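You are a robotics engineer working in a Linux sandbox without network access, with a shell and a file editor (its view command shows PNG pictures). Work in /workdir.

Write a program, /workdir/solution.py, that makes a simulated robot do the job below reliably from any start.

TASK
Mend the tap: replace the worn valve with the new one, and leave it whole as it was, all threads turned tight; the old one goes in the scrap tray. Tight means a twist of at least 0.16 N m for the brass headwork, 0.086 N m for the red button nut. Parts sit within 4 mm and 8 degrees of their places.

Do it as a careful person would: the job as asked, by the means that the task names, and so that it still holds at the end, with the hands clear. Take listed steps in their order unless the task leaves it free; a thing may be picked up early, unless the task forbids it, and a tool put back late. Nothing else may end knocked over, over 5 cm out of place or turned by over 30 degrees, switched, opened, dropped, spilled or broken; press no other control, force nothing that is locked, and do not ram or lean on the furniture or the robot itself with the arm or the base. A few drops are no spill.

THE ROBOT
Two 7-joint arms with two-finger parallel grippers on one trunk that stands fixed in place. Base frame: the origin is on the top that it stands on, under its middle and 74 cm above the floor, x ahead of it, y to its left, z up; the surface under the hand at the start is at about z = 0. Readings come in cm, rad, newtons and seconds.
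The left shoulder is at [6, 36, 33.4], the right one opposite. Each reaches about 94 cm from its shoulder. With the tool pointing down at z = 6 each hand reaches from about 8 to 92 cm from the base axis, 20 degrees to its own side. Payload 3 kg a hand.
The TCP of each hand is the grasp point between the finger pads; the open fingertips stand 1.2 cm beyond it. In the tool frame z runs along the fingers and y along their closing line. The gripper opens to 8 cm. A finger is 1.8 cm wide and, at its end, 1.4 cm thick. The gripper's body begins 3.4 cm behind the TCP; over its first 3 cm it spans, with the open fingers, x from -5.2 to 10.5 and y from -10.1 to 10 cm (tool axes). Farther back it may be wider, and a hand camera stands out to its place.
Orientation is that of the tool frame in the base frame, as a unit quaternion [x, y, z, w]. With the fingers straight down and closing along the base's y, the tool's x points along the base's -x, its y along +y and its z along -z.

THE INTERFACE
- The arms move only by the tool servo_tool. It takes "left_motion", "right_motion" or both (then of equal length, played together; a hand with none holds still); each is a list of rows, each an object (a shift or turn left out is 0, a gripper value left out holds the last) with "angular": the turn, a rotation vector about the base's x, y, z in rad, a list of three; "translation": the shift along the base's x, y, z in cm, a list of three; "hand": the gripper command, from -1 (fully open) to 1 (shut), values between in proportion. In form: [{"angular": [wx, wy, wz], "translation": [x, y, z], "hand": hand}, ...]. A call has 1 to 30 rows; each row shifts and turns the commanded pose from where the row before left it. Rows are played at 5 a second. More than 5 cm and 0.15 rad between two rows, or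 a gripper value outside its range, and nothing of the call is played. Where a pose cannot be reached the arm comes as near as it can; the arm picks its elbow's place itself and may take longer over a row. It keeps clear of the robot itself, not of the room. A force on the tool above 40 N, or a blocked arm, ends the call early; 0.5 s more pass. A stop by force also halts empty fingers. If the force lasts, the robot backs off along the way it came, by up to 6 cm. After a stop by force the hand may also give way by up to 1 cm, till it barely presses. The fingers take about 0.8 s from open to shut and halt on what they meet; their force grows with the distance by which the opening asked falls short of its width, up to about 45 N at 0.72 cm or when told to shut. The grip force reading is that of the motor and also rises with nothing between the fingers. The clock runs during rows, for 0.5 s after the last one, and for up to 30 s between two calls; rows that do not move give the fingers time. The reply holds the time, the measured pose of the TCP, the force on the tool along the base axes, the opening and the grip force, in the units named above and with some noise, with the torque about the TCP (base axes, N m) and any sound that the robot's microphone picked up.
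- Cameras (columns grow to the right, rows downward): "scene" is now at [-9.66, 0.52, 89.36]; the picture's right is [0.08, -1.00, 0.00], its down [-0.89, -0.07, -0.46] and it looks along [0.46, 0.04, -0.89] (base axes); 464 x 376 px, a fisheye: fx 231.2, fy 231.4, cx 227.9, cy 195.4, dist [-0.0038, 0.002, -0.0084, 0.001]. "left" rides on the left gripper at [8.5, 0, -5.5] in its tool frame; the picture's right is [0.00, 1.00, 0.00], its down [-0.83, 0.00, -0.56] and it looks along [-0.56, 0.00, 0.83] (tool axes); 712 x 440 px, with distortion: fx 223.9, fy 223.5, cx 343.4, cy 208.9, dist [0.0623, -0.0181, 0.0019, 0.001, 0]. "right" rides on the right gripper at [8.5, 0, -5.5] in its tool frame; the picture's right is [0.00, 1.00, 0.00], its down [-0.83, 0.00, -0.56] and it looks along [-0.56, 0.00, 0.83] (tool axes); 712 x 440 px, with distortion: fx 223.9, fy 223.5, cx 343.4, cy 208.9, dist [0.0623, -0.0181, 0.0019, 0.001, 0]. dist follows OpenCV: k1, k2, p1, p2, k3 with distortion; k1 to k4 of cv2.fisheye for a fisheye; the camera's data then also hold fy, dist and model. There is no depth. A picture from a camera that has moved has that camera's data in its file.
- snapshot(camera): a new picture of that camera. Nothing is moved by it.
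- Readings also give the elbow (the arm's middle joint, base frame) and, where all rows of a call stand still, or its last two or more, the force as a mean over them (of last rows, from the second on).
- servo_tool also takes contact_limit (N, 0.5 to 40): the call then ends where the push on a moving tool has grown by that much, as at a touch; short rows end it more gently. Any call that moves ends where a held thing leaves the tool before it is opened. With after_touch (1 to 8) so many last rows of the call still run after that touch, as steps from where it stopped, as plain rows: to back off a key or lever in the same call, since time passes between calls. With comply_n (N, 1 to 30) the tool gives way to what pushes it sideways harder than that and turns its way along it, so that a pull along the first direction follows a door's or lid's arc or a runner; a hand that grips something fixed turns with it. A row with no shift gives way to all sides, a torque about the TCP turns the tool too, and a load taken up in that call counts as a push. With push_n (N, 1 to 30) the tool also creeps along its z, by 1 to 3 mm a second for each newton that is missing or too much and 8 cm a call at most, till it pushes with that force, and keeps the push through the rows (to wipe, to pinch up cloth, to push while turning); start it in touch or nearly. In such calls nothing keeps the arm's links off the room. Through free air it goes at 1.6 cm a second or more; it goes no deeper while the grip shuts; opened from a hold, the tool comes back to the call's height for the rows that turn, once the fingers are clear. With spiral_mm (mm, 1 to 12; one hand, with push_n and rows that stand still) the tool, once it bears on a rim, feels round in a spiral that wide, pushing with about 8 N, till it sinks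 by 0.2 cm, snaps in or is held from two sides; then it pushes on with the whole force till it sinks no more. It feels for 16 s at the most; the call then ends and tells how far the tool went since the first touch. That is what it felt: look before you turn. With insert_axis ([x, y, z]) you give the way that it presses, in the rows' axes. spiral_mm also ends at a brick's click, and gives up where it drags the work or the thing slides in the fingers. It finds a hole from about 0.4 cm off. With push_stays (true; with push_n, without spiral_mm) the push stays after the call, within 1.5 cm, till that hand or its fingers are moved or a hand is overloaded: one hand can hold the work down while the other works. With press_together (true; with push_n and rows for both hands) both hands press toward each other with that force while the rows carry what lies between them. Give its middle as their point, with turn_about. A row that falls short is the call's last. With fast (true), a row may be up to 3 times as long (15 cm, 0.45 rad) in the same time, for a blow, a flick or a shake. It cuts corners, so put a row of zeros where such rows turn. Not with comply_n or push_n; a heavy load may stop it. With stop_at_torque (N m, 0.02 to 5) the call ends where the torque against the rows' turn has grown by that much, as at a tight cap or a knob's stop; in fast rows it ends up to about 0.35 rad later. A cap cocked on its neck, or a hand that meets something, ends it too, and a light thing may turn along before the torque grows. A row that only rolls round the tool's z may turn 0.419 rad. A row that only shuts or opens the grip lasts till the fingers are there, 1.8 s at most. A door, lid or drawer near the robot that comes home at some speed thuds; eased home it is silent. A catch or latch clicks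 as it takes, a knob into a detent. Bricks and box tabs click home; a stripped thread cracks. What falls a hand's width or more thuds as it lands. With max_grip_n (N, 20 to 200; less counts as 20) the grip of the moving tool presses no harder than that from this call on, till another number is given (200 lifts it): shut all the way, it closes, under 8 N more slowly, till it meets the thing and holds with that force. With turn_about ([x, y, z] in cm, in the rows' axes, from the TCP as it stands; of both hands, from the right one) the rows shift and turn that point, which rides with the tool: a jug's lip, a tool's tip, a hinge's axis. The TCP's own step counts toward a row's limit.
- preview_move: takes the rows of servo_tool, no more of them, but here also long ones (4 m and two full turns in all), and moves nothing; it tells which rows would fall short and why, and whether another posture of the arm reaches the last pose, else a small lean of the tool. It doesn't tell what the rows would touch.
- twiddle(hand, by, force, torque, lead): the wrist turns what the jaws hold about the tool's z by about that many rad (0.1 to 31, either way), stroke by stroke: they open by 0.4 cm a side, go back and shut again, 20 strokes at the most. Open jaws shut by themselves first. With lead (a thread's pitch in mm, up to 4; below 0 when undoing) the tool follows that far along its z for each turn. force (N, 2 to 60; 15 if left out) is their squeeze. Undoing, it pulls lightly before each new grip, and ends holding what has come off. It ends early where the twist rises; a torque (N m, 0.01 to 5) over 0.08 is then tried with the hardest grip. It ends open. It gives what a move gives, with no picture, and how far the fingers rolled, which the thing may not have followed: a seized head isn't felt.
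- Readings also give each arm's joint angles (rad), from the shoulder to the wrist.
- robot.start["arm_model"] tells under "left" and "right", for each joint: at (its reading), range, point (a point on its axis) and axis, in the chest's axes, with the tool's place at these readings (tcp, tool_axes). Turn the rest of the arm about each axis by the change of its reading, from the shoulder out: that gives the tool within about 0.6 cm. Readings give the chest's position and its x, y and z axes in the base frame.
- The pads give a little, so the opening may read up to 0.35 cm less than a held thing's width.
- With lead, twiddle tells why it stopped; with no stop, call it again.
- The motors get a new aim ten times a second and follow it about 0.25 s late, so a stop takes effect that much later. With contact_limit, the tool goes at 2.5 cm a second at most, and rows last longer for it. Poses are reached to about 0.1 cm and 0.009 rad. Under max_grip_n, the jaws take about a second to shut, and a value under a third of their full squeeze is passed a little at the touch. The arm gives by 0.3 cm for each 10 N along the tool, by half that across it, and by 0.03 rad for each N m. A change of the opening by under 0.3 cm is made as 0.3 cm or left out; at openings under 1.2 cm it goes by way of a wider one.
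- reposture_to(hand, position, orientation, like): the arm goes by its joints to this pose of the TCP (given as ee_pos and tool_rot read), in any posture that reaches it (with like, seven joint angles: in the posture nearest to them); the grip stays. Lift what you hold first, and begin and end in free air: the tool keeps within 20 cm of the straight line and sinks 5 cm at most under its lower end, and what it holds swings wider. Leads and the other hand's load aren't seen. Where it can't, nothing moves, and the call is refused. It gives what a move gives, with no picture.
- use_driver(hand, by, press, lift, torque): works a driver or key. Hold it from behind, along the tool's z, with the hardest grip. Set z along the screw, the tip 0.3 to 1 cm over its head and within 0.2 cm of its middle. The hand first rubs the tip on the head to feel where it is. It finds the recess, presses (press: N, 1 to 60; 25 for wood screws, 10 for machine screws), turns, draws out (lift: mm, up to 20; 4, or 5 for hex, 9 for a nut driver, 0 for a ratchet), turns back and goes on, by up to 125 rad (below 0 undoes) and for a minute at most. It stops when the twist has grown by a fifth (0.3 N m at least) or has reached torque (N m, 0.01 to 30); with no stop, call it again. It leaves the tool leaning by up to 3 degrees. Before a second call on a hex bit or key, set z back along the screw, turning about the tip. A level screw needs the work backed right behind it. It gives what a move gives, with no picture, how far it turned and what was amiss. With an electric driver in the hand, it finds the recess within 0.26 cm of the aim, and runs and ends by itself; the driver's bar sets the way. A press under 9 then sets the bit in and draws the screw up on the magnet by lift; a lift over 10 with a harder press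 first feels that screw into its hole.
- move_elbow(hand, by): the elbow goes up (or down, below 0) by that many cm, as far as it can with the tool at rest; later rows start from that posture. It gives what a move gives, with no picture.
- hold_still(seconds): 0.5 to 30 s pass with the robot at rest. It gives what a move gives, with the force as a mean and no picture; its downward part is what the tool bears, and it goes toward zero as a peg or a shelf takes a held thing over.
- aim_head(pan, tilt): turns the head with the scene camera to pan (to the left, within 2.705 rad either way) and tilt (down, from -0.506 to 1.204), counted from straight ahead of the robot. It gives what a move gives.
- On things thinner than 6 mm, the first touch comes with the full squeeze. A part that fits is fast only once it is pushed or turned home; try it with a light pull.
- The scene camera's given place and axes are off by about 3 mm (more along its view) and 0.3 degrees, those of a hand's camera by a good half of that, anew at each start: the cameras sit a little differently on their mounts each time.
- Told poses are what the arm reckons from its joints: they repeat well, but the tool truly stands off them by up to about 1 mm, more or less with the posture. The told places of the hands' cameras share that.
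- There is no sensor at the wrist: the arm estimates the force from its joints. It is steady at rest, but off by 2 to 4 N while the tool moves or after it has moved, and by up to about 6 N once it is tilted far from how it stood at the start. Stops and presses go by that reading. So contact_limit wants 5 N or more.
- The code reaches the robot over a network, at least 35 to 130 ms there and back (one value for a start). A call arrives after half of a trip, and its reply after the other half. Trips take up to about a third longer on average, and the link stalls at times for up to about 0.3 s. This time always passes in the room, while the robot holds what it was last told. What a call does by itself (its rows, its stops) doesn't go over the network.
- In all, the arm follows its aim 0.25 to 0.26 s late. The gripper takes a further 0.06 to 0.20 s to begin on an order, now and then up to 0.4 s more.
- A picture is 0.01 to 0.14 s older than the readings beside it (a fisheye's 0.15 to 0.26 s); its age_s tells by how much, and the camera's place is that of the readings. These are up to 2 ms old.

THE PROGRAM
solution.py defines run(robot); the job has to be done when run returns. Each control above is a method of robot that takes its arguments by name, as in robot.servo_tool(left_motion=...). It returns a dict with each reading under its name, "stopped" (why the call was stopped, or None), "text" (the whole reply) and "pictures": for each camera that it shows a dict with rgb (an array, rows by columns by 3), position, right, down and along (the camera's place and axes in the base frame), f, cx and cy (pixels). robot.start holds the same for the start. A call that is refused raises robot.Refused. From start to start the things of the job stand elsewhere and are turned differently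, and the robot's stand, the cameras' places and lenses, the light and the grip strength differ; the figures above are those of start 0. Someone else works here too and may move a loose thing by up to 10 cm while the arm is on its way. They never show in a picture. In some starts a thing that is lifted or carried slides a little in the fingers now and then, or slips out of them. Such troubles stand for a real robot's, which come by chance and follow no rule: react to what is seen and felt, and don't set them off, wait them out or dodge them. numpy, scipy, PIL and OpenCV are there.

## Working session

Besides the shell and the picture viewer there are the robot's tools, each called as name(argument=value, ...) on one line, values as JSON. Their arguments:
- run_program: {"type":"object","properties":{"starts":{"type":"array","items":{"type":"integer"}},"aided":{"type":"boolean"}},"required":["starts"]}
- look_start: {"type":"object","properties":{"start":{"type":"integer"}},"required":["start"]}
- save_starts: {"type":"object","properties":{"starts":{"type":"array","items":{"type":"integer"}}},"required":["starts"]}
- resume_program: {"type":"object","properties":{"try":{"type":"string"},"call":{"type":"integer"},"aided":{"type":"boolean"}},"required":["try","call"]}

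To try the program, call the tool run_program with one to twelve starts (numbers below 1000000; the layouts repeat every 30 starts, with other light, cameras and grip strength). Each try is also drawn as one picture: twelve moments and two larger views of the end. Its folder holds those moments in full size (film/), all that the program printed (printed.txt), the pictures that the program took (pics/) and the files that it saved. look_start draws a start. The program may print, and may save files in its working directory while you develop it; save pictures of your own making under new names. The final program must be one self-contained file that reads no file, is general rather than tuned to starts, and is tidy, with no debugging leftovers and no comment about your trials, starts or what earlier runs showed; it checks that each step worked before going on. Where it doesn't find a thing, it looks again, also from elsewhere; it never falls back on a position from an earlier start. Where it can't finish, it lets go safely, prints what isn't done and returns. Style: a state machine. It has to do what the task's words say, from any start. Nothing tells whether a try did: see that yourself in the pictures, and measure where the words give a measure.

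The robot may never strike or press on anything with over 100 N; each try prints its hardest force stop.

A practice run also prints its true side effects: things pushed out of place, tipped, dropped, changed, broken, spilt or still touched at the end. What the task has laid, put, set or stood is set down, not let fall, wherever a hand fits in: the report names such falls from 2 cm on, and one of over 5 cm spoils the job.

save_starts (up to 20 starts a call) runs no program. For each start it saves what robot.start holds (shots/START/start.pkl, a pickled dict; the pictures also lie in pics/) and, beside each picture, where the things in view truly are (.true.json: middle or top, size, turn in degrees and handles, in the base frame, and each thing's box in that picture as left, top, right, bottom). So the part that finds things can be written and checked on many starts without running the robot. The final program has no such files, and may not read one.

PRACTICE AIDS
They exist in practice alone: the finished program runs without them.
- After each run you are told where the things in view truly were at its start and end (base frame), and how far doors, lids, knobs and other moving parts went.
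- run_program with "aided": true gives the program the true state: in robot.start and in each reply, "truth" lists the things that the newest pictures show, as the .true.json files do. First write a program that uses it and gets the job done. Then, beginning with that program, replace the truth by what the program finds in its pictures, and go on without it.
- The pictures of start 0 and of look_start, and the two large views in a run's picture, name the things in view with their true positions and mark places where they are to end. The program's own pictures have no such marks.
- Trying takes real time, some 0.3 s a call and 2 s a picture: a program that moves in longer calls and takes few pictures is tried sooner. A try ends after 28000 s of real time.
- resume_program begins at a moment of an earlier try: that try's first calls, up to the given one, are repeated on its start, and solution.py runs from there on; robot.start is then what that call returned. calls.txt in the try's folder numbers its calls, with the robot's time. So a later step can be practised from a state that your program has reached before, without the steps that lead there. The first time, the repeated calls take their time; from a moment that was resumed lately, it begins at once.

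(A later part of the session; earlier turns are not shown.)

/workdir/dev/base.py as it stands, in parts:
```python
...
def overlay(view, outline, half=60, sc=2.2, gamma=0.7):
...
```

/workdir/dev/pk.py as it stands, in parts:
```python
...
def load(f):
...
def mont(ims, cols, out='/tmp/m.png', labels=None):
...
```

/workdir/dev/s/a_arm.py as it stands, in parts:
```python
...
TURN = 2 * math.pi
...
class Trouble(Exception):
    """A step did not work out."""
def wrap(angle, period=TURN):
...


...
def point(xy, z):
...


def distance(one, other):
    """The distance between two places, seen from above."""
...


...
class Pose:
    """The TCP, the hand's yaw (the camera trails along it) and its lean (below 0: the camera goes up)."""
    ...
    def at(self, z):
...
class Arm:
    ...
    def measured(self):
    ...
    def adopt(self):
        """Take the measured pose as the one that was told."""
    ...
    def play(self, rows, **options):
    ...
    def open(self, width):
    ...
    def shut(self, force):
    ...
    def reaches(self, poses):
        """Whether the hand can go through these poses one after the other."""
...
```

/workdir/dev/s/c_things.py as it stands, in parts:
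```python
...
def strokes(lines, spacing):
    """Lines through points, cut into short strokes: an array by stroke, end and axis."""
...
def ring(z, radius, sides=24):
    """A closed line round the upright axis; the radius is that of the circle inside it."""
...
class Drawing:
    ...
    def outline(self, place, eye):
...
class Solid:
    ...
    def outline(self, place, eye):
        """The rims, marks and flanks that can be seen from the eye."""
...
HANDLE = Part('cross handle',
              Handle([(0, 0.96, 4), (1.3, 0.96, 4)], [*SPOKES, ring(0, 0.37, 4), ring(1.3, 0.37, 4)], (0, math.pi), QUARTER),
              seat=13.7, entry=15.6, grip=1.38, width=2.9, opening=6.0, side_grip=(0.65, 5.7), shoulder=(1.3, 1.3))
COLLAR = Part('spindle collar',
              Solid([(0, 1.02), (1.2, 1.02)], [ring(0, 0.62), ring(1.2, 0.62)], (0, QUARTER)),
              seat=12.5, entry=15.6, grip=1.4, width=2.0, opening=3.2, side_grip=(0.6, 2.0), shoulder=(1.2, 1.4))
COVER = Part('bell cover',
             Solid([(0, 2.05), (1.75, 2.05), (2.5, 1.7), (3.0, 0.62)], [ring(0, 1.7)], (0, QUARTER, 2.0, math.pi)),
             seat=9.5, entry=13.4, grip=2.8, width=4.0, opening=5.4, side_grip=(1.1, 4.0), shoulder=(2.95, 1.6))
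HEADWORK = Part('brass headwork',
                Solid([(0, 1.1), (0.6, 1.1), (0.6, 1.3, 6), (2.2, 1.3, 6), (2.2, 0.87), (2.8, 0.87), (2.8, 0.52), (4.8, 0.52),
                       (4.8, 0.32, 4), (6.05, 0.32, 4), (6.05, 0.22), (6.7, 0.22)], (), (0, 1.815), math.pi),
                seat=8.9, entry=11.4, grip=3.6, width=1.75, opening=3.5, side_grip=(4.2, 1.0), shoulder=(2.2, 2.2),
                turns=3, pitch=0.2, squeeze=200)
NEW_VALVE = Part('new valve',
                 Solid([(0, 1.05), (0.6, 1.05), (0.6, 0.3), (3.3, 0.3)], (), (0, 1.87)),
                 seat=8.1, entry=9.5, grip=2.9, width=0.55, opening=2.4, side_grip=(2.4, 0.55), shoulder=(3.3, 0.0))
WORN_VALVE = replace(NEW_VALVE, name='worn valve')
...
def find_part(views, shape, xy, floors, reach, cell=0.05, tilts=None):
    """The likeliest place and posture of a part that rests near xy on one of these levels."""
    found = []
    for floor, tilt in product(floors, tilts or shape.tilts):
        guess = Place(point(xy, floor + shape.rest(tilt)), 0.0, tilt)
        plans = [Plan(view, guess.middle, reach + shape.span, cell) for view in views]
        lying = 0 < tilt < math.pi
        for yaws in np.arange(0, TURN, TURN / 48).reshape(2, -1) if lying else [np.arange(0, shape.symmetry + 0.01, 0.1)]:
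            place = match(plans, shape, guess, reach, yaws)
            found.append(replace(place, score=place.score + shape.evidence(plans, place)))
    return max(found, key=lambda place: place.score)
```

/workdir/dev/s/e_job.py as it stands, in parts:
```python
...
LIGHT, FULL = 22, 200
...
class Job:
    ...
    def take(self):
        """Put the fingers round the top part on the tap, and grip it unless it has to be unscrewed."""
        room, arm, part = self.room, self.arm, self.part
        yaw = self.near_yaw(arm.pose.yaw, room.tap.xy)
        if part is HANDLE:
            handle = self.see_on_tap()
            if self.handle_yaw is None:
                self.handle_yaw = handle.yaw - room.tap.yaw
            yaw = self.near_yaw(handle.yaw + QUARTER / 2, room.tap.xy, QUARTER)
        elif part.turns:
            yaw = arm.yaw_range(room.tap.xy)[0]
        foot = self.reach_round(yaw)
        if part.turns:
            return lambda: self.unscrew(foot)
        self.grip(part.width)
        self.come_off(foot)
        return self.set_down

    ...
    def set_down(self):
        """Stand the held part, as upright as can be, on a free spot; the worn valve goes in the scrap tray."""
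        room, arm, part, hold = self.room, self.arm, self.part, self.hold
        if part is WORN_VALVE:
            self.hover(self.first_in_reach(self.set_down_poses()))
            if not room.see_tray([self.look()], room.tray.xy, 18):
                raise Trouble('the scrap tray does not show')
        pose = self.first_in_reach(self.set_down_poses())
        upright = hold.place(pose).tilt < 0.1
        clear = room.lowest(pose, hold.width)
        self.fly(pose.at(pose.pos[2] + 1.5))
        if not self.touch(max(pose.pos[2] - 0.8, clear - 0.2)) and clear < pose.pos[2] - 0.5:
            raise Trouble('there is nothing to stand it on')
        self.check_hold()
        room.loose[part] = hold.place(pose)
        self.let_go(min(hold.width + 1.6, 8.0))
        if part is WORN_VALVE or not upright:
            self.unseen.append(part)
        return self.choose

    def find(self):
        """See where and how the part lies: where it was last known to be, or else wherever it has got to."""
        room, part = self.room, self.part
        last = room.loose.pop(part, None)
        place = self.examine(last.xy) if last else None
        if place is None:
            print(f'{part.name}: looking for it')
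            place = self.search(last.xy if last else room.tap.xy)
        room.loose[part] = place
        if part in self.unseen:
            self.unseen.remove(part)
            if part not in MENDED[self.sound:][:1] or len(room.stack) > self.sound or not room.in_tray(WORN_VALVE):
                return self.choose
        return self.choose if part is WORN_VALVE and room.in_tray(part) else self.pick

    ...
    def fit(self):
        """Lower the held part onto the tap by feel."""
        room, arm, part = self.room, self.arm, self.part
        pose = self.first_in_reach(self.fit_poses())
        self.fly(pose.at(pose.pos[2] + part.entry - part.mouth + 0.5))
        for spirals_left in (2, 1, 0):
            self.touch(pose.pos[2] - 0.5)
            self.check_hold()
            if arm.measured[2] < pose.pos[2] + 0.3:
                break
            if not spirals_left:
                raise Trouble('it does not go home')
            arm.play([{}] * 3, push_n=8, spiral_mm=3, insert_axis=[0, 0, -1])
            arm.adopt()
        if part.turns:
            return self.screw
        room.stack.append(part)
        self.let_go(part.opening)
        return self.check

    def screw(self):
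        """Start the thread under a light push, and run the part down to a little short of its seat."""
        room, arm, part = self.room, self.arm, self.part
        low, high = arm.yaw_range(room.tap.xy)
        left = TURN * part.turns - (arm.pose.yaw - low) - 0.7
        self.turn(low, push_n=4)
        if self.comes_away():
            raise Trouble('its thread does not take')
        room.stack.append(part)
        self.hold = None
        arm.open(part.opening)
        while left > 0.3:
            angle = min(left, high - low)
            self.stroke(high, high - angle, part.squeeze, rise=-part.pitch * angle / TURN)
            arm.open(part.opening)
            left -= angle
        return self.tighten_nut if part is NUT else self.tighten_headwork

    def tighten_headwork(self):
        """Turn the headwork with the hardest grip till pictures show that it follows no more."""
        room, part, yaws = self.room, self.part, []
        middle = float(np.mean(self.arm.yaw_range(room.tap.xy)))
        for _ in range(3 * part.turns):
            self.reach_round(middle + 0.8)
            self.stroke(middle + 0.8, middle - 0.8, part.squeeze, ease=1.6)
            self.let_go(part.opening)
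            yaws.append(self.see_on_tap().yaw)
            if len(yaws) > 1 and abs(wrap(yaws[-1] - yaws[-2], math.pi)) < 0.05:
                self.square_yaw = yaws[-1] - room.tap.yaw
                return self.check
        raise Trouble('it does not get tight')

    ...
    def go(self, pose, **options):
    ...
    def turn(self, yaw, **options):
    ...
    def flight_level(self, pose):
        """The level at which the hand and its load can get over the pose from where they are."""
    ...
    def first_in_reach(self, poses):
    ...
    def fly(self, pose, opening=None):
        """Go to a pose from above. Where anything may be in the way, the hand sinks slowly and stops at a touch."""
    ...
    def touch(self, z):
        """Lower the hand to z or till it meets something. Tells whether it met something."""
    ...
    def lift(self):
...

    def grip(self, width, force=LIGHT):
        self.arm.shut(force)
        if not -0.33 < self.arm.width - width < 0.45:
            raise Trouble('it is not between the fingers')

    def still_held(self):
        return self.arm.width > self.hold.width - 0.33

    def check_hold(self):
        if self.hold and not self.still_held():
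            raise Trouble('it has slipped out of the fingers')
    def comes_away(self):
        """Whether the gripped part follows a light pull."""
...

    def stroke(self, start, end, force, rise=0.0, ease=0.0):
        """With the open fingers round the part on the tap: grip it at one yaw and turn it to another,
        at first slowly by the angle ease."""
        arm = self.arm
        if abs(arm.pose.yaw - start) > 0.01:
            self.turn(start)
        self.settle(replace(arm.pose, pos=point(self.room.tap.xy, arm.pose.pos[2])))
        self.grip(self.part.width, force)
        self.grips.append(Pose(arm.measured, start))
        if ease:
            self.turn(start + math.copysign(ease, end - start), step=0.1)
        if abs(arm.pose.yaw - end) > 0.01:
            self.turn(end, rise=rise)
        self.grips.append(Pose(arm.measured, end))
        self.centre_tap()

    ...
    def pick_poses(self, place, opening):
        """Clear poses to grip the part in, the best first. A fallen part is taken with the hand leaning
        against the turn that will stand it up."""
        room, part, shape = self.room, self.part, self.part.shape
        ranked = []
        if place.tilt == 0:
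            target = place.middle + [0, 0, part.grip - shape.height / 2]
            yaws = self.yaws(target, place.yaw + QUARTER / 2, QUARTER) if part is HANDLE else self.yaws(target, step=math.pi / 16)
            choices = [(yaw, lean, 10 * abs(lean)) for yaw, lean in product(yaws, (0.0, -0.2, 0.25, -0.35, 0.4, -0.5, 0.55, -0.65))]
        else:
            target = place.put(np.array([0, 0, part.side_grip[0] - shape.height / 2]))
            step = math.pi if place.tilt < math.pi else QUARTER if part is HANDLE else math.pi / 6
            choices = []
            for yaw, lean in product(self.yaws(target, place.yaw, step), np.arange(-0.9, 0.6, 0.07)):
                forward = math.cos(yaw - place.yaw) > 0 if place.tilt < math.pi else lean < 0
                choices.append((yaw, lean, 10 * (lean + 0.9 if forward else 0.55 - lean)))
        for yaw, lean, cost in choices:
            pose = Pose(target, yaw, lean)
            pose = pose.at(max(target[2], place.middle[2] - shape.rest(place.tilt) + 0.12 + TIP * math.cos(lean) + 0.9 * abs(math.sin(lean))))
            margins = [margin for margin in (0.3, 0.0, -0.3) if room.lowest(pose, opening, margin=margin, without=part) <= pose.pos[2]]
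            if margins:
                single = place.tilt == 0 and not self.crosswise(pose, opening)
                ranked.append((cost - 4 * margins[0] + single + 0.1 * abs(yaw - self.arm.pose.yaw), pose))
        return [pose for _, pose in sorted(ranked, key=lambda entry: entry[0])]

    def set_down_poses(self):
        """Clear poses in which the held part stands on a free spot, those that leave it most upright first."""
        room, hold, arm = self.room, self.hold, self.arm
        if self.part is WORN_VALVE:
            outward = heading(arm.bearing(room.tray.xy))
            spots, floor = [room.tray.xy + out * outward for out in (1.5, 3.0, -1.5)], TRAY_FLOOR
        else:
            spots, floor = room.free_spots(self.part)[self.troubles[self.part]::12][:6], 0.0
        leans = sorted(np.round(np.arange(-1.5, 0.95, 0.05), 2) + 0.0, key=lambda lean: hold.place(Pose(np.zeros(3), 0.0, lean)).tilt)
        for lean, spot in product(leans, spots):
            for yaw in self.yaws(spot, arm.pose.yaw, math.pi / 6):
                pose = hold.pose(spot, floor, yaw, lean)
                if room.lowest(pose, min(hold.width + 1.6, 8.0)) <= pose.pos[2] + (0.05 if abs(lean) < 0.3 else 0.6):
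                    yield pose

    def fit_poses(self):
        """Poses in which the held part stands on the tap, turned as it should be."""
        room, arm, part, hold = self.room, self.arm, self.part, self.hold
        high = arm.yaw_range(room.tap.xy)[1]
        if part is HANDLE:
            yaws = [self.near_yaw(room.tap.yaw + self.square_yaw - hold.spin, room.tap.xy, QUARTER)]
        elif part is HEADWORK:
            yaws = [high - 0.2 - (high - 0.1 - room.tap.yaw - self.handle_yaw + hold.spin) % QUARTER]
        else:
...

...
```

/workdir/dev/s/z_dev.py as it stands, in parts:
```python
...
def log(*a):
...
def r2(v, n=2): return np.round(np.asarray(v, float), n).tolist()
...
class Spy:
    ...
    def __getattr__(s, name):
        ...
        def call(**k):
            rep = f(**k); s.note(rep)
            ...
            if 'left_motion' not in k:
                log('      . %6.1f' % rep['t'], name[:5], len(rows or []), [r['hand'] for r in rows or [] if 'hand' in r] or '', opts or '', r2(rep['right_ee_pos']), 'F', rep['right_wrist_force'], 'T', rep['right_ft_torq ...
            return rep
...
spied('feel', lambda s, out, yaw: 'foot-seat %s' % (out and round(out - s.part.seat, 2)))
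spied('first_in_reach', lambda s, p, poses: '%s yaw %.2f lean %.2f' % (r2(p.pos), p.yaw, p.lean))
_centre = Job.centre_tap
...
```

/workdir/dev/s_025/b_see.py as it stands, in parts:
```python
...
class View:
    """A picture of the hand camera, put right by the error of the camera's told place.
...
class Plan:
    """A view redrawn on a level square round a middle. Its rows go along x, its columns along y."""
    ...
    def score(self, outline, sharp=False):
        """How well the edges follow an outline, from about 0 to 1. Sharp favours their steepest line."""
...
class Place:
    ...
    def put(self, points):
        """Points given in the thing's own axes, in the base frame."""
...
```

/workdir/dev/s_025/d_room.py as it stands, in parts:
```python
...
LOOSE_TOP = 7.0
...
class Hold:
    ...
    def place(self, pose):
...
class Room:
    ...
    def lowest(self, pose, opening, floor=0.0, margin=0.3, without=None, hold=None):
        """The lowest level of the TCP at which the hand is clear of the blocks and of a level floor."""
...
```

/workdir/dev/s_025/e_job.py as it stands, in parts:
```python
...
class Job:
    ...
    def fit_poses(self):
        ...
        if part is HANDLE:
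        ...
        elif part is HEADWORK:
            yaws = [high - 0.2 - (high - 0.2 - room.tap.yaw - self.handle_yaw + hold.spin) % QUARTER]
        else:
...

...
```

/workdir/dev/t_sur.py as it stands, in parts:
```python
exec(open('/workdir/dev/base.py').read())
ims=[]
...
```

```bash
cd /workdir; for s in 56 32 35 41; do echo "== $s"; awk '/^ *[0-9.]+ FIT brass/{f=1} f{print; n++} n>22{exit}' runs/029_start$s/log.txt | grep -v centre | cut -c1-200| sed 's/ q \[[^]]*\]//' | sed -n '4,15p'; done
```

```text
== 56
      .  431.8 servo 10   [31.15, 9.4, 16.08] F [1.4, 0.2, -1.3] T 0.12 w 1.8 
      .  432.6 servo 1   [31.15, 9.39, 15.5] F [1.9, 0.8, -0.9] T -0.04 w 1.8 
      .  437.0 servo 20  {'contact_limit': 6} [31.23, 9.44, 13.07] F [1.3, -0.2, 1.9] T 0.11 w 1.78 stopped in row 19 (right hand): the force on the tool change
   contact [31.2, 9.5, 12.8] yaw -128.0 tilt 0 wanted 57 axis [31.23, 9.46]
 437.0 SCREW brass headwork previews 51 cpu 23
      .  440.6 servo 11  {'push_n': 4} [31.23, 9.45, 12.99] F [-1.7, 1.2, 2.7] T 0.14 w 1.78 
      .  442.6 servo 7  {'contact_limit': 8} [31.23, 9.45, 13.25] F [2.1, 2.3, -6.2] T 0.02 w 1.76 
      .  443.5 servo 1  {'contact_limit': 8} [31.24, 9.45, 13.35] F [1.3, 1.9, -5.3] T 0.04 w 1.71 
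   TROUBLE in screw : its thread does not take
 443.5 RECOVER brass headwork previews 51 cpu 23
      .  444.5 servo 3   [31.24, 9.46, 14.74] F [2.1, 1.0, -0.3] T -0.01 w 1.05 stopped in row 3 (right hand): the held thing left the tool; the commanded pose i
   TROUBLE in recover : stopped in row 3 (right hand): the held thing left the tool; the commanded pose is now the measured one
== 32
      .  471.4 servo 10   [24.27, 9.29, 16.09] F [0.1, -0.3, -1.4] T -0.03 w 1.74 
      .  472.2 servo 1   [24.28, 9.29, 15.5] F [-1.2, -0.6, -0.9] T 0.14 w 1.74 
      .  476.3 servo 20  {'contact_limit': 6} [24.34, 9.3, 13.16] F [-0.8, -1.1, 0.3] T -0.03 w 1.74 stopped in row 18 (right hand): the force on the tool chang
   contact [24.3, 9.3, 12.8] yaw -117.0 tilt 0 wanted 65 axis [24.31, 9.29]
 476.3 SCREW brass headwork previews 99 cpu 23
      .  480.5 servo 11  {'push_n': 4} [24.33, 9.28, 13.02] F [-1.1, -2.6, 2.6] T 0.02 w 1.68 
      .  482.1 servo 7  {'contact_limit': 8} [24.33, 9.28, 13.03] F [-0.3, -1.6, -0.8] T 0.01 w 1.68 stopped in row 5 (right hand): the force on the tool change
      .  483.1 servo 1 [0.125]  [24.33, 9.28, 13.02] F [-0.3, -1.5, -0.5] T 0.04 w 3.48 
      .  486.3 servo 13   [24.26, 9.29, 12.99] F [-1.1, -0.6, -0.6] T -0.07 w 3.48 
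      .  487.3 servo 1 [1.0] {'max_grip_n': 200} [24.3, 9.26, 12.97] F [-0.5, -1.3, -0.2] T 0.03 w 1.74 
      .  490.9 servo 13   [24.32, 9.27, 12.83] F [-1.4, -0.2, 1.5] T 0.0 w 1.74 
      .  492.0 servo 1 [0.125]  [24.32, 9.27, 12.83] F [-1.2, 0.1, 0.9] T 0.01 w 3.54 
== 35
      .  438.8 servo 12   [23.71, 16.53, 16.01] F [1.6, -0.7, -0.1] T 0.0 w 1.76 
      .  439.6 servo 1   [23.78, 16.59, 15.51] F [2.0, -0.8, 0.4] T 0.0 w 1.76 
      .  443.9 servo 20  {'contact_limit': 6} [23.74, 16.55, 13.2] F [1.6, -1.9, 1.1] T 0.13 w 1.76 stopped in row 19 (right hand): the force on the tool change
   contact [23.7, 16.6, 12.8] yaw 21.0 tilt 0 wanted 20 axis [23.78, 16.56]
 443.9 SCREW brass headwork previews 122 cpu 24
      .  447.6 servo 11  {'push_n': 4} [23.76, 16.54, 13.08] F [0.2, -1.8, 0.7] T 0.03 w 1.76 
      .  449.1 servo 7  {'contact_limit': 8} [23.76, 16.54, 13.08] F [-0.1, -1.8, 0.0] T -0.02 w 1.76 stopped in row 5 (right hand): the force on the tool change
      .  450.0 servo 1 [0.125]  [23.76, 16.54, 13.08] F [0.1, -1.6, 0.4] T 0.0 w 3.55 
      .  453.2 servo 13   [23.72, 16.52, 13.07] F [1.2, -0.3, 1.2] T 0.07 w 3.55 
      .  454.4 servo 1 [1.0] {'max_grip_n': 200} [23.75, 16.52, 13.07] F [2.2, -0.5, 1.1] T -0.01 w 1.7 
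      .  457.5 servo 13   [23.77, 16.55, 12.93] F [1.2, -1.3, 1.1] T 0.04 w 1.7 
      .  458.9 servo 1 [0.125]  [23.77, 16.56, 12.93] F [1.3, -0.9, 1.1] T 0.07 w 3.5 
== 41
      .  429.1 servo 27   [26.74, 22.81, 16.05] F [1.0, -1.5, -0.6] T 0.01 w 1.74 
      .  429.9 servo 1   [26.72, 22.84, 15.54] F [0.4, -0.7, -0.8] T 0.12 w 1.74 
      .  434.1 servo 20  {'contact_limit': 6} [26.75, 22.83, 13.11] F [-0.1, -0.2, 2.0] T 0.04 w 1.72 stopped in row 18 (right hand): the force on the tool chan
   contact [26.8, 22.9, 12.8] yaw 61.0 tilt 0 wanted 61 axis [26.78, 22.85]
 434.1 SCREW brass headwork previews 70 cpu 24
      .  437.6 servo 11  {'push_n': 4} [26.8, 22.85, 12.99] F [2.9, -1.9, 3.9] T 0.02 w 1.69 
      .  439.2 servo 7  {'contact_limit': 8} [26.8, 22.85, 13.0] F [1.5, 0.4, 1.2] T 0.02 w 1.69 stopped in row 6 (right hand): the force on the tool changed by 
      .  440.2 servo 1 [0.125]  [26.72, 22.88, 13.01] F [0.6, 0.1, 0.7] T 0.04 w 3.48 
      .  443.3 servo 13   [26.7, 22.87, 13.0] F [0.5, -0.5, -0.4] T -0.03 w 3.48 
      .  444.5 servo 1 [1.0] {'max_grip_n': 200} [26.78, 22.85, 12.97] F [2.4, -0.6, 0.1] T -0.03 w 1.72 
      .  447.6 servo 13   [26.79, 22.85, 12.83] F [3.4, -2.3, 0.6] T -0.05 w 1.72 
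      .  448.6 servo 1 [0.125]  [26.72, 22.91, 12.86] F [0.5, -0.3, 0.0] T -0.06 w 3.51 
```

```bash
cd /workdir; for s in 44 53 59 56 36 32 41 35; do echo "== $s"; awk '/FIND brass/{f=1} f&&/examine|contact \[|see_on_tap|first_in_reach/{print} /CHECK brass/{f=0}' runs/029_start$s/log.txt | cut -c1-170; grep -m1 see_on_tap runs/029_start$s/log.txt; done
```

```text
== 44
   first_in_reach [31.57, 6.69, 12.19] yaw 1.37 lean 0.00
   examine [30.4, 0.8] -> [30.38, 0.78, 3.35] yaw 136 tilt 0 score 0.56 | true [30.4, 0.8, 3.3] yaw -43.0 tilt 0
   first_in_reach [30.38, 0.78, 3.6] yaw 1.37 lean 0.00
   first_in_reach [29.3, 20.75, 13.1] yaw 4.02 lean 0.00
   contact [29.3, 20.8, 12.8] yaw 4.0 tilt 0 wanted 24 axis [29.3, 20.75]
   first_in_reach [31.86, 26.18, 21.09] yaw 1.13 lean 0.00
   see_on_tap [29.32, 20.74, 12.25] yaw 180 tilt 0 score 0.62 | true [29.3, 20.8, 12.3] yaw 1.0 tilt 0
   first_in_reach [31.86, 26.18, 21.09] yaw 1.13 lean 0.00
   see_on_tap [29.35, 20.73, 12.25] yaw 2 tilt 0 score 0.60 | true [29.3, 20.8, 12.3] yaw 1.0 tilt 0
   see_on_tap [29.35, 20.76, 14.35] yaw 23 tilt 0 score 0.64 | true [29.3, 20.8, 14.4] yaw -66.0 tilt 0
== 53
   first_in_reach [43.62, -20.91, 12.19] yaw 2.62 lean 0.00
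   examine [48.8, -23.9] -> [48.74, -24.04, 3.35] yaw 76 tilt 0 score 0.60 | true [48.8, -23.9, 3.3] yaw -105.0 tilt 0
   first_in_reach [48.74, -24.04, 3.6] yaw 2.55 lean 0.00
   first_in_reach [20.75, -6.04, 13.1] yaw 3.02 lean 0.00
   contact [20.7, -6.0, 12.8] yaw 0.0 tilt 0 wanted 19 axis [20.75, -6.04]
   first_in_reach [23.66, -0.8, 21.09] yaw 1.06 lean 0.00
   see_on_tap [20.73, -6.09, 12.25] yaw 178 tilt 0 score 0.57 | true [20.7, -6.0, 12.3] yaw -2.0 tilt 0
   first_in_reach [23.66, -0.8, 21.09] yaw 1.06 lean 0.00
   see_on_tap [20.7, -6.08, 12.25] yaw 179 tilt 0 score 0.57 | true [20.7, -6.0, 12.3] yaw -2.0 tilt 0
   see_on_tap [20.71, -6.02, 14.35] yaw 19 tilt 0 score 0.69 | true [20.7, -6.0, 14.4] yaw -71.0 tilt 0
== 59
   first_in_reach [34.61, -20.11, 12.19] yaw 2.95 lean 0.00
   examine [40.5, -21.3] -> [40.77, -21.37, 3.35] yaw 131 tilt 0 score 0.64 | true [40.7, -21.4, 3.3] yaw -48.0 tilt 0
   first_in_reach [40.77, -21.37, 3.6] yaw 2.95 lean 0.00
   first_in_reach [36.42, 15.76, 13.1] yaw 2.67 lean 0.00
   contact [36.4, 15.8, 12.8] yaw 18.0 tilt 0 wanted 31 axis [36.42, 15.76]
   first_in_reach [39.71, 20.78, 21.09] yaw 0.99 lean 0.00
   see_on_tap [36.44, 15.64, 12.25] yaw 18 tilt 0 score 0.53 | true [36.4, 15.8, 12.3] yaw 19.0 tilt 0
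   first_in_reach [39.71, 20.78, 21.09] yaw 0.99 lean 0.00
   see_on_tap [36.43, 15.66, 12.25] yaw 18 tilt 0 score 0.56 | true [36.4, 15.8, 12.3] yaw 19.0 tilt 0
   see_on_tap [36.46, 15.73, 14.35] yaw 30 tilt 0 score 0.64 | true [36.4, 15.8, 14.4] yaw -59.0 tilt 0
== 56
   first_in_reach [60.58, -3.61, 12.19] yaw 0.98 lean 0.00
   examine [57.2, -8.6] -> [57.25, -8.56, 3.35] yaw 172 tilt 0 score 0.53 | true [57.2, -8.5, 3.3] yaw 172.0 tilt 0
   first_in_reach [57.25, -8.56, 3.6] yaw 0.98 lean 0.00
   first_in_reach [31.23, 9.46, 13.1] yaw 3.58 lean 0.00
   contact [31.2, 9.5, 12.8] yaw -128.0 tilt 0 wanted 57 axis [31.23, 9.46]
   first_in_reach [58.25, -8.6, 3.65] yaw 2.22 lean 0.00
   first_in_reach [54.62, -3.82, 12.19] yaw 2.22 lean 0.00
   examine [58.2, -8.6] -> [58.2, -8.6, 3.35] yaw 155 tilt 0 score 0.58 | true [58.1, -8.6, 3.3] yaw 155.0 tilt 0
   first_in_reach [58.2, -8.6, 3.6] yaw 2.16 lean 0.00
   first_in_reach [31.23, 9.47, 13.1] yaw 3.48 lean 0.00
   contact [31.2, 9.5, 12.8] yaw -39.0 tilt 0 wanted 57 axis [31.23, 9.47]
   first_in_reach [34.4, 14.56, 21.09] yaw 1.01 lean 0.00
   see_on_tap [31.2, 9.43, 12.25] yaw 139 tilt 0 score 0.57 | true [31.2, 9.5, 12.3] yaw -41.0 tilt 0
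   first_in_reach [34.4, 14.56, 21.09] yaw 1.01 lean 0.00
   see_on_tap [31.25, 9.46, 12.25] yaw 139 tilt 0 score 0.55 | true [31.2, 9.5, 12.3] yaw -41.0 tilt 0
   see_on_tap [31.22, 9.46, 14.35] yaw 57 tilt 0 score 0.69 | true [31.2, 9.5, 14.4] yaw -123.0 tilt 0
== 36
   first_in_reach [26.23, -0.73, 12.19] yaw 2.75 lean 0.00
   examine [31.8, -3.0] -> [31.89, -3.11, 3.35] yaw 98 tilt 0 score 0.61 | true [31.8, -3.1, 3.3] yaw -82.0 tilt 0
   first_in_reach [31.89, -3.11, 3.6] yaw 0.98 lean 0.00
   first_in_reach [18.68, 15.91, 13.1] yaw 3.55 lean 0.00
   contact [18.7, 15.9, 12.8] yaw 158.0 tilt 0 wanted 72 axis [18.68, 15.91]
   first_in_reach [22.46, 20.57, 21.09] yaw 0.89 lean 0.00
   see_on_tap [18.69, 15.8, 12.25] yaw 156 tilt 0 score 0.57 | true [18.7, 15.9, 12.3] yaw 157.0 tilt 0
   first_in_reach [22.47, 20.57, 21.09] yaw 0.89 lean 0.00
   see_on_tap [18.7, 15.79, 12.25] yaw 156 tilt 0 score 0.60 | true [18.7, 15.9, 12.3] yaw 157.0 tilt 0
   see_on_tap [18.63, 15.9, 14.35] yaw 71 tilt 0 score 0.67 | true [18.7, 15.9, 14.4] yaw -108.0 tilt 0
== 32
   first_in_reach [56.75, -4.67, 12.19] yaw 0.98 lean 0.00
   examine [53.4, -9.7] -> [53.4, -9.75, 3.35] yaw 174 tilt 0 score 0.60 | true [53.4, -9.7, 3.3] yaw 175.0 tilt 0
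   first_in_reach [53.4, -9.75, 3.6] yaw 0.98 lean 0.00
   first_in_reach [24.31, 9.29, 13.1] yaw 3.69 lean 0.00
   contact [24.3, 9.3, 12.8] yaw -117.0 tilt 0 wanted 65 axis [24.31, 9.29]
   first_in_reach [26.83, 14.74, 21.09] yaw 1.14 lean 0.00
   see_on_tap [24.3, 9.28, 12.25] yaw 60 tilt 0 score 0.53 | true [24.3, 9.3, 12.3] yaw -120.0 tilt 0
   first_in_reach [26.83, 14.74, 21.09] yaw 1.14 lean 0.00
   see_on_tap [24.3, 9.23, 12.25] yaw 60 tilt 0 score 0.52 | true [24.3, 9.3, 12.3] yaw -120.0 tilt 0
   see_on_tap [24.29, 9.31, 14.35] yaw 65 tilt 0 score 0.68 | true [24.3, 9.3, 14.4] yaw -115.0 tilt 0
== 41
   first_in_reach [35.7, 3.71, 12.19] yaw 1.77 lean 0.00
   examine [36.9, -2.2] -> [36.82, -2.23, 3.35] yaw 33 tilt 0 score 0.62 | true [36.9, -2.2, 3.3] yaw -147.0 tilt 0
   first_in_reach [36.82, -2.23, 3.6] yaw 1.57 lean 0.00
   first_in_reach [26.78, 22.85, 13.1] yaw 3.52 lean 0.00
   contact [26.8, 22.9, 12.8] yaw 61.0 tilt 0 wanted 61 axis [26.78, 22.85]
   first_in_reach [29.06, 28.4, 21.09] yaw 1.18 lean 0.00
   see_on_tap [26.8, 22.82, 12.25] yaw 118 tilt 0 score 0.56 | true [26.8, 22.9, 12.3] yaw 58.0 tilt 0
   first_in_reach [29.06, 28.4, 21.09] yaw 1.18 lean 0.00
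   see_on_tap [26.8, 22.83, 12.25] yaw 58 tilt 0 score 0.52 | true [26.8, 22.9, 12.3] yaw 58.0 tilt 0
   first_in_reach [29.06, 28.4, 21.09] yaw 1.18 lean 0.00
   see_on_tap [26.77, 22.83, 12.25] yaw 58 tilt 0 score 0.62 | true [26.8, 22.9, 12.3] yaw 58.0 tilt 0
   see_on_tap [26.81, 22.78, 14.35] yaw 60 tilt 0 score 0.49 | true [26.8, 22.8, 14.4] yaw -119.0 tilt 0
== 35
   first_in_reach [46.1, -15.15, 12.19] yaw 0.79 lean 0.00
   examine [41.9, -19.4] -> [41.95, -19.37, 3.35] yaw 109 tilt 0 score 0.52 | true [41.9, -19.4, 3.3] yaw -69.0 tilt 0
   first_in_reach [41.95, -19.37, 3.6] yaw 0.79 lean 0.00
   first_in_reach [23.78, 16.56, 13.1] yaw 3.83 lean 0.00
   contact [23.7, 16.6, 12.8] yaw 21.0 tilt 0 wanted 20 axis [23.78, 16.56]
   first_in_reach [25.98, 22.14, 21.09] yaw 1.19 lean 0.00
   see_on_tap [23.76, 16.53, 12.25] yaw 17 tilt 0 score 0.56 | true [23.7, 16.6, 12.3] yaw 19.0 tilt 0
   first_in_reach [25.98, 22.14, 21.09] yaw 1.19 lean 0.00
   see_on_tap [23.77, 16.53, 12.25] yaw 18 tilt 0 score 0.57 | true [23.7, 16.6, 12.3] yaw 19.0 tilt 0
   see_on_tap [23.79, 16.59, 14.35] yaw 19 tilt 0 score 0.46 | true [23.7, 16.6, 14.4] yaw -70.0 tilt 0
```

```bash
cd /workdir; for s in 44 53 59 35; do echo "== $s"; awk '/PICK brass/{f=1} f{print} /SCREW brass/{if(f)exit}' runs/029_start$s/log.txt | sed 's/ q \[[^]]*\]//' | cut -c1-150 | grep -v first_in | sed -n '4,16p'; done
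```

```text
== 44
      .  455.5 servo 1   [30.36, 0.84, 8.3] F [-0.7, -1.7, 1.5] T -0.11 w 3.65 
      .  458.1 servo 10  {'contact_limit': 9} [30.39, 0.82, 3.65] F [-1.7, 0.4, 1.0] T -0.02 w 3.65 
      .  459.9 servo 1 [1.0] {'max_grip_n': 22} [30.39, 0.82, 3.6] F [-0.2, 0.7, 0.6] T -0.07 w 1.76 
      .  461.2 servo 1 [0.125]  [30.39, 0.83, 3.6] F [-1.1, 0.6, 0.5] T -0.1 w 3.55 
      .  463.4 servo 4   [30.32, 0.84, 3.64] F [-0.3, -0.4, -1.1] T -0.21 w 3.55 
      .  465.4 servo 1 [1.0] {'max_grip_n': 22} [30.32, 0.84, 3.64] F [-0.3, -0.8, -1.0] T -0.23 w 1.74 
      .  466.6 servo 3   [30.32, 0.86, 5.05] F [0.0, -1.3, -0.9] T -0.27 w 1.74 
 466.6 FIT brass headwork previews 145 cpu 25
      .  468.9 servo 4   [30.45, 0.86, 16.11] F [-2.2, -0.2, -0.2] T -0.27 w 1.74 
      .  471.1 servo 8   [29.39, 20.82, 16.03] F [-0.5, -0.7, 0.6] T -0.1 w 1.74 
      .  471.9 servo 1   [29.37, 20.83, 15.53] F [-0.3, 0.4, -1.7] T -0.12 w 1.74 
      .  476.0 servo 20  {'contact_limit': 6} [29.32, 20.79, 13.2] F [-1.4, -1.0, 1.7] T -0.2 w 1.68 stopped in row 18 (right hand): the force on the 
   contact [29.3, 20.8, 12.8] yaw 4.0 tilt 0 wanted 24 axis [29.3, 20.75]
== 53
      .  496.3 servo 1   [48.67, -24.01, 8.3] F [-1.0, 1.5, -0.4] T 0.02 w 3.6 
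      .  498.9 servo 10  {'contact_limit': 9} [48.71, -24.03, 3.57] F [1.0, 2.0, 0.6] T 0.05 w 3.6 
      .  500.9 servo 1 [1.0] {'max_grip_n': 22} [48.7, -24.04, 3.57] F [0.9, 1.8, 0.7] T 0.05 w 1.79 
      .  502.2 servo 1 [0.125]  [48.71, -24.02, 3.57] F [-0.2, 1.8, 0.3] T -0.06 w 3.49 
      .  503.6 servo 4   [48.76, -24.08, 3.58] F [-1.4, 0.8, 0.2] T -0.01 w 3.49 
      .  505.4 servo 1 [1.0] {'max_grip_n': 22} [48.75, -24.07, 3.57] F [-0.6, -0.1, -0.6] T 0.01 w 1.77 
      .  506.6 servo 3   [48.69, -24.08, 5.1] F [-0.1, 0.3, -1.8] T -0.05 w 1.77 
 506.6 FIT brass headwork previews 704 cpu 46
      .  508.1 servo 4   [48.67, -24.06, 16.08] F [-0.6, 0.7, -2.4] T 0.03 w 1.77 
      .  511.9 servo 16   [20.66, -6.0, 16.07] F [0.1, 2.0, 0.0] T -0.04 w 1.73 
      .  512.7 servo 1   [20.68, -5.99, 15.45] F [1.3, 1.3, 0.9] T -0.04 w 1.73 
      .  516.8 servo 20  {'contact_limit': 6} [20.73, -6.04, 13.17] F [0.8, 1.0, 0.2] T 0.07 w 1.72 stopped in row 18 (right hand): the force on the t
   contact [20.7, -6.0, 12.8] yaw 0.0 tilt 0 wanted 19 axis [20.75, -6.04]
== 59
      .  388.4 servo 1   [40.73, -21.4, 8.27] F [-2.2, 1.0, -0.4] T -0.12 w 3.5 
      .  391.0 servo 10  {'contact_limit': 9} [40.75, -21.37, 3.59] F [-1.6, 1.3, -1.8] T -0.14 w 3.5 
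      .  392.8 servo 1 [1.0] {'max_grip_n': 22} [40.75, -21.36, 3.54] F [-1.3, 1.4, -1.6] T -0.1 w 1.73 
      .  394.2 servo 1 [0.125]  [40.75, -21.36, 3.54] F [-1.5, 1.4, -1.7] T -0.1 w 3.54 
      .  395.6 servo 4   [40.8, -21.38, 3.58] F [-0.6, 1.1, -0.1] T -0.08 w 3.54 
      .  397.4 servo 1 [1.0] {'max_grip_n': 22} [40.79, -21.35, 3.57] F [0.1, 1.7, -0.2] T -0.01 w 1.73 
      .  398.7 servo 3   [40.67, -21.35, 5.05] F [-1.4, 1.7, -2.0] T -0.17 w 1.73 
 398.7 FIT brass headwork previews 22 cpu 20
      .  400.3 servo 4   [40.71, -21.43, 16.06] F [-3.0, 0.2, -1.7] T 0.01 w 1.73 
      .  403.9 servo 11   [36.51, 15.73, 16.16] F [-2.4, 2.1, -1.6] T -0.17 w 1.73 
      .  405.5 servo 1   [36.41, 15.73, 15.52] F [-1.5, 1.7, -1.4] T -0.08 w 1.73 
      .  409.9 servo 20  {'contact_limit': 6} [36.41, 15.78, 13.06] F [-0.4, 3.1, -0.2] T -0.1 w 1.7 stopped in row 19 (right hand): the force on the 
   contact [36.4, 15.8, 12.8] yaw 18.0 tilt 0 wanted 31 axis [36.42, 15.76]
== 35
      .  424.7 servo 1   [41.94, -19.4, 8.23] F [1.7, -0.8, 0.8] T 0.01 w 3.5 
      .  427.3 servo 10  {'contact_limit': 9} [41.97, -19.35, 3.65] F [2.0, 0.6, 0.9] T 0.1 w 3.5 
      .  429.0 servo 1 [1.0] {'max_grip_n': 22} [41.97, -19.35, 3.63] F [2.0, 0.6, 0.9] T 0.09 w 1.77 
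      .  430.1 servo 1 [0.125]  [41.97, -19.35, 3.63] F [1.9, 0.6, 0.8] T 0.1 w 3.47 
      .  431.4 servo 4   [41.92, -19.35, 3.6] F [2.4, -1.7, 1.5] T 0.01 w 3.47 
      .  433.2 servo 1 [1.0] {'max_grip_n': 22} [41.92, -19.34, 3.59] F [2.4, -1.6, 1.5] T 0.07 w 1.78 
      .  434.4 servo 3   [41.89, -19.38, 5.11] F [1.6, -1.2, -0.4] T 0.0 w 1.78 
 434.4 FIT brass headwork previews 121 cpu 24
      .  435.9 servo 4   [41.88, -19.4, 16.13] F [0.7, -2.1, -0.9] T -0.17 w 1.78 
      .  438.8 servo 12   [23.71, 16.53, 16.01] F [1.6, -0.7, -0.1] T 0.0 w 1.76 
      .  439.6 servo 1   [23.78, 16.59, 15.51] F [2.0, -0.8, 0.4] T 0.0 w 1.76 
      .  443.9 servo 20  {'contact_limit': 6} [23.74, 16.55, 13.2] F [1.6, -1.9, 1.1] T 0.13 w 1.76 stopped in row 19 (right hand): the force on the t
   contact [23.7, 16.6, 12.8] yaw 21.0 tilt 0 wanted 20 axis [23.78, 16.56]
```

```bash
cd /workdir; cat dev/pk.py; cat > /tmp/t1.py <<'E'
exec(open('/workdir/dev/base.py').read())
import pickle
ims=[]
for f in sorted(glob.glob(R+'029*/*tighten_headwork*.pk'))+sorted(glob.glob(R+'029*/*find_headwork*.pk')):
    d=pickle.load(open(f,'rb')); pic=dict(d['pic']); pic['rgb']=cv2.imdecode(pic['rgb'],1)
    t=[x for x in d['truth'] if x['name']=='brass headwork']
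    if not t: continue
    t=t[0]; v=View(pic,d['error']); floor=8.9 if 'tighten' in f else 0
    xy=d['tap'][0][:2] if floor else np.array(t['centre'][:2])
    p=find_part([v],HEADWORK.shape,xy,[floor],0.5,tilts=[0.0])
    plan=Plan(v,p.middle,5,0.05)
    sq=strokes([ring(4.8,0.32,4),ring(6.05,0.32,4)]+[[a,a+[0,0,1.25]] for a in ring(4.8,0.32,4)[:4]],0.1)-HEADWORK.shape.half
    out=[]
    for k in range(3):
        q=replace(p,yaw=math.radians(t['yaw'])+k*math.pi/3)
        o=HEADWORK.shape.outline(q,v.origin)
        top=o[o[:,:,2].min(1)>floor+4.75]
        out.append('%.3f/%.2f/%.2f'%(plan.score(o),plan.score(top),plan.score(q.put(sq))))
    print(f[14:40], 'err %d'%round(math.degrees(wrap(p.yaw-math.radians(t['yaw']),math.pi))), out)
    if len(ims)<24: ims.append(overlay(v,HEADWORK.shape.outline(p,v.origin)[:1]*0+p.middle+[0,0,1],half=45,sc=2.3))
mont(ims,6)
E
python3 /tmp/t1.py
```

```text
import pickle, cv2, numpy as np, glob
def load(f):
    d = pickle.load(open(f, 'rb')); d['pic']['rgb'] = cv2.imdecode(d['pic']['rgb'], cv2.IMREAD_COLOR)
    d['T'] = {t['name']: t for t in d['truth'] or []}
    return d
def mont(ims, cols, out='/tmp/m.png', labels=None):
    ims = [np.ascontiguousarray(i if i.ndim == 3 else np.dstack([i] * 3)).astype(np.uint8) for i in ims]
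    for i, im in enumerate(ims):
        if labels: cv2.putText(im, str(labels[i]), (2, 11), 0, 0.38, (255, 255, 0), 1)
    H = max(i.shape[0] for i in ims); W = max(i.shape[1] for i in ims)
    ims = [np.pad(i, ((0, H - i.shape[0] + 1), (0, W - i.shape[1] + 1), (0, 0))) for i in ims]
    while len(ims) % cols: ims.append(ims[0] * 0)
    cv2.imwrite(out, np.vstack([np.hstack(ims[i:i + cols]) for i in range(0, len(ims), cols)])[..., ::-1])
def proj(pic, P):
    P = np.asarray(P, float) - pic['position']
    x, y, z = P @ pic['right'], P @ pic['down'], P @ pic['along']
    k = pic['dist']
    x, y = x / z, y / z; r2 = x * x + y * y
    g = 1 + k[0] * r2 + k[1] * r2**2 + k[4] * r2**3
    a = x * g + 2 * k[2] * x * y + k[3] * (r2 + 2 * x * x); b = y * g + k[2] * (r2 + 2 * y * y) + 2 * k[3] * x * y
    return np.stack([pic['cx'] + pic['f'] * a, pic['cy'] + pic['fy'] * b], -1)
FULL = {'nut': 'red button nut', 'handle': 'cross handle', 'collar': 'black spindle collar', 'cover': 'bell cover', 'headwork': 'brass headwork', 'valve': 'new valve', 'worn': 'worn valve'}
def crop(d, P, half=60, sc=1.6):
    u = proj(d['pic'], P)
    M = np.array([[sc, 0, half * sc - u[0] * sc], [0, sc, half * sc - u[1] * sc]])
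    return cv2.warpAffine(d['pic']['rgb'], M, (int(2 * half * sc),) * 2, flags=cv2.INTER_CUBIC)
029_start32/015_tighten_he err 0 ['0.530/0.45/0.47', '0.456/0.24/-0.01', '0.465/0.26/0.05']
029_start32/016_tighten_he err 0 ['0.516/0.39/0.38', '0.462/0.23/-0.03', '0.474/0.26/0.04']
029_start35/015_tighten_he err -1 ['0.563/0.29/0.22', '0.527/0.18/0.11', '0.528/0.18/0.02']
029_start35/016_tighten_he err -1 ['0.564/0.35/0.21', '0.519/0.21/0.11', '0.517/0.20/0.03']
029_start36/015_tighten_he err 0 ['0.564/0.31/0.24', '0.546/0.26/0.10', '0.533/0.23/-0.01']
029_start36/016_tighten_he err -1 ['0.594/0.35/0.33', '0.567/0.27/0.10', '0.549/0.23/-0.02']
029_start41/016_tighten_he err 61 ['0.583/0.36/0.28', '0.557/0.29/0.12', '0.543/0.24/0.08']
029_start41/017_tighten_he err 0 ['0.528/0.34/0.31', '0.481/0.21/0.05', '0.459/0.14/-0.07']
029_start41/018_tighten_he err 0 ['0.608/0.44/0.32', '0.557/0.29/0.08', '0.535/0.23/-0.09']
029_start44/015_tighten_he err -1 ['0.615/0.34/0.26', '0.576/0.23/0.04', '0.595/0.29/0.14']
029_start44/016_tighten_he err 2 ['0.595/0.31/0.29', '0.556/0.20/0.04', '0.567/0.23/-0.04']
029_start53/015_tighten_he err 1 ['0.552/0.37/0.27', '0.488/0.19/-0.04', '0.524/0.29/0.03']
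029_start53/016_tighten_he err 1 ['0.552/0.39/0.27', '0.486/0.20/-0.04', '0.518/0.29/0.06']
029_start56/017_tighten_he err 0 ['0.540/0.43/0.36', '0.490/0.29/-0.01', '0.474/0.24/0.00']
029_start56/018_tighten_he err 0 ['0.561/0.46/0.32', '0.510/0.31/0.02', '0.513/0.32/0.11']
029_start59/014_tighten_he err 0 ['0.529/0.26/0.09', '0.522/0.24/0.19', '0.493/0.15/-0.00']
029_start59/015_tighten_he err 0 ['0.562/0.36/0.23', '0.541/0.30/0.15', '0.518/0.24/-0.00']
029_start32/013_find_headw err -1 ['0.600/0.41/0.26', '0.563/0.30/0.20', '0.538/0.22/-0.06']
029_start35/013_find_headw err 0 ['0.508/0.24/0.23', '0.463/0.12/-0.05', '0.468/0.13/0.00']
029_start36/013_find_headw err 1 ['0.605/0.44/0.27', '0.555/0.30/0.03', '0.563/0.32/0.08']
029_start41/014_find_headw err 1 ['0.620/0.44/0.30', '0.578/0.32/0.12', '0.572/0.31/-0.02']
029_start44/013_find_headw err 0 ['0.551/0.29/0.22', '0.520/0.20/-0.04', '0.516/0.19/-0.03']
029_start53/013_find_headw err 1 ['0.598/0.35/0.28', '0.574/0.28/0.18', '0.559/0.25/0.03']
029_start56/013_find_headw err 1 ['0.527/0.40/0.23', '0.490/0.29/0.12', '0.492/0.30/0.07']
029_start56/015_find_headw err -1 ['0.568/0.39/0.25', '0.549/0.34/0.23', '0.535/0.29/0.03']
029_start59/012_find_headw err 1 ['0.644/0.45/0.23', '0.621/0.38/0.24', '0.607/0.35/0.12']
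```

```bash
cd /workdir; cp -r dev/s dev/s_029; python3 - <<'E'
import re
def sub(f, a, b):
    s=open(f).read(); assert s.count(a)==1, (f, a, s.count(a)); open(f,'w').write(s.replace(a,b))
J='dev/s/e_job.py'; C='dev/s/c_things.py'
sub(J, '''    def grip(self, width, force=LIGHT):
        self.arm.shut(force)
        if not -0.33 < self.arm.width - width < 0.45:
''', '''    def grip(self, width, force=LIGHT):
        """Shut the fingers on the part. The headwork's gland is so low that they first go down onto its shoulder."""
        arm = self.arm
        if self.part is HEADWORK and width == HEADWORK.width:
            self.go(arm.pose.at(arm.pose.pos[2] + 0.2))
            arm.open(HEADWORK.shoulder[1])
            self.touch(arm.pose.pos[2] - 0.7)
        arm.shut(force)
        if not -0.33 < arm.width - width < 0.45:
''')
sub(J, '''        self.fly(pose.at(pose.pos[2] + part.entry - part.mouth + 0.5))
        for spirals_left in (2, 1, 0):
            self.touch(pose.pos[2] - 0.5)
            self.check_hold()
            if arm.measured[2] < pose.pos[2] + 0.3:
                break
            if not spirals_left:
                raise Trouble('it does not go home')
            arm.play([{}] * 3, push_n=8, spiral_mm=3, insert_axis=[0, 0, -1])
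            arm.adopt()
        if part.turns:
''', '''        turns = (0.0, TURN / 12, -TURN / 12) if part is HANDLE else (0.0, 0.0)
        if not any(self.goes_home(replace(pose, yaw=pose.yaw + turn)) for turn in turns):
            raise Trouble('it does not go home')
        if part.turns:
''')
sub(J, '''        room, arm, part = self.room, self.arm, self.part
        pose = self.first_in_reach(self.fit_poses())
''', '''        room, part = self.room, self.part
        pose = self.first_in_reach(self.fit_poses())
''')
sub(J, '''    def stroke(self, start''', '''    def goes_home(self, pose):
        """Lower the held part to a pose on the tap, feeling round for the way in where it meets a rim."""
        arm, part, home = self.arm, self.part, pose.pos[2]
        self.fly(pose.at(home + part.entry - part.mouth + 0.5))
        if self.touch(home - 0.5) and arm.measured[2] > home + 0.3:
            self.check_hold()
            arm.play([{}] * 3, push_n=8, spiral_mm=3, insert_axis=[0, 0, -1])
            arm.adopt()
            self.touch(home - 0.5)
        self.check_hold()
        if arm.measured[2] > home + 0.3:
            self.lift()
            return False
        return True

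    def stroke(self, start''')
sub(J, '''        self.turn(low, push_n=4)
        if self.comes_away():
''', '''        self.turn(low, push_n=4)
        arm.shut(part.squeeze)
        if self.comes_away():
''')
sub(J, "wrap(yaws[-1] - yaws[-2], math.pi)", "wrap(yaws[-1] - yaws[-2], TURN / 6)")
sub(J, "yaws = [high - 0.2 - (high - 0.1 - room.tap.yaw", "yaws = [high - 0.2 - (high - 0.2 - room.tap.yaw")
sub(J, '''                forward = math.cos(yaw - place.yaw) > 0 if place.tilt < math.pi else lean < 0
''', '''                forward = place.tilt < math.pi and math.cos(yaw - place.yaw) > 0
''')
sub(J, '''        for lean, spot in product(leans, spots):
            for yaw in self.yaws(spot, arm.pose.yaw, math.pi / 6):
                pose = hold.pose(spot, floor, yaw, lean)
                if room.lowest(pose, min(hold.width + 1.6, 8.0)) <= pose.pos[2] + (0.05 if abs(lean) < 0.3 else 0.6):
''', '''        for lean, spot in product(leans, spots):
            gap = 0.05 if abs(lean) < 0.3 else 1.8 if self.part is HANDLE else 0.6
            for yaw in self.yaws(spot, arm.pose.yaw, math.pi / 6):
                pose = hold.pose(spot, floor, yaw, lean)
                if room.lowest(pose, min(hold.width + 1.6, 8.0)) <= pose.pos[2] + gap:
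''')
sub(J, "self.fly(pose.at(pose.pos[2] + 1.5))\n", "self.fly(pose.at(max(pose.pos[2] + 1.5, clear + 0.5)))\n")
sub(C, '''        lying = 0 < tilt < math.pi
        for yaws in np.arange(0, TURN, TURN / 48).reshape(2, -1) if lying else [np.arange(0, shape.symmetry + 0.01, 0.1)]:
''', '''        if 0 < tilt < math.pi:
            sectors = np.array_split(np.arange(0, TURN, TURN / 48), 2)
        else:
            sectors = np.array_split(np.arange(0, shape.symmetry + 0.01, 0.1), max(1, int(shape.symmetry)))
        for yaws in sectors:
''')
E
cat > dev/s/x2.py <<'E'

# ---- experiment: drops ----
_hover = Job.hover
DROPPED = set()
RNG = None
def hover(s, pose, opening=None):
    global RNG
    if RNG is None: RNG = np.random.default_rng(int(1000 * abs(s.robot.start['right_ee_pos'][0] + s.robot.start['right_ee_pos'][1])))
    arm = s.arm
    if s.hold and s.part not in DROPPED and distance(arm.pose.pos, pose.pos) > 8 and s.part in DROP:
        DROPPED.add(s.part)
        level = s.flight_level(pose)
        if arm.pose.pos[2] < level: s.go(arm.pose.at(level))
        share = RNG.uniform(0.6, 1.0) if s.part is not NEW_VALVE else RNG.uniform(0.1, 0.6)
        mid = Pose(point(arm.pose.pos + share * (pose.pos - arm.pose.pos), level), arm.pose.yaw)
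        s.go(mid)
        lean = -RNG.uniform(0.5, 1.0)
        tipped = Pose(point(mid.pos, max(10, s.room.lowest(replace(mid, lean=lean), 8.0, LOOSE_TOP, hold=s.hold) + 0.5)), mid.yaw, lean)
        if arm.reaches([tipped.at(level + 2), tipped]): s.go(tipped.at(max(level + 2, tipped.pos[2]))); s.go(tipped)
        log('   INJECTED DROP', s.part.name, r2(arm.pose.pos), 'lean %.2f' % arm.pose.lean)
        arm.open(min(8, s.hold.width + 2)); arm.shut(LIGHT)
        raise Trouble('injected drop')
    return _hover(s, pose, opening)
Job.hover = hover
DROP = [HANDLE, COLLAR, COVER, HEADWORK, WORN_VALVE, NEW_VALVE]
E
dev/mk2.sh z_dev.py x2.py; python3 /tmp/t1.py | cut -c1-34 | awk '{print $3}' | tr '\n' ' '
```

```text
1424 /workdir/solution.py
0 0 -1 -1 61 -1 1 0 0 -1 2 1 1 0 0 0 0 -1 0 1 1 0 1 1 -1 1 
```

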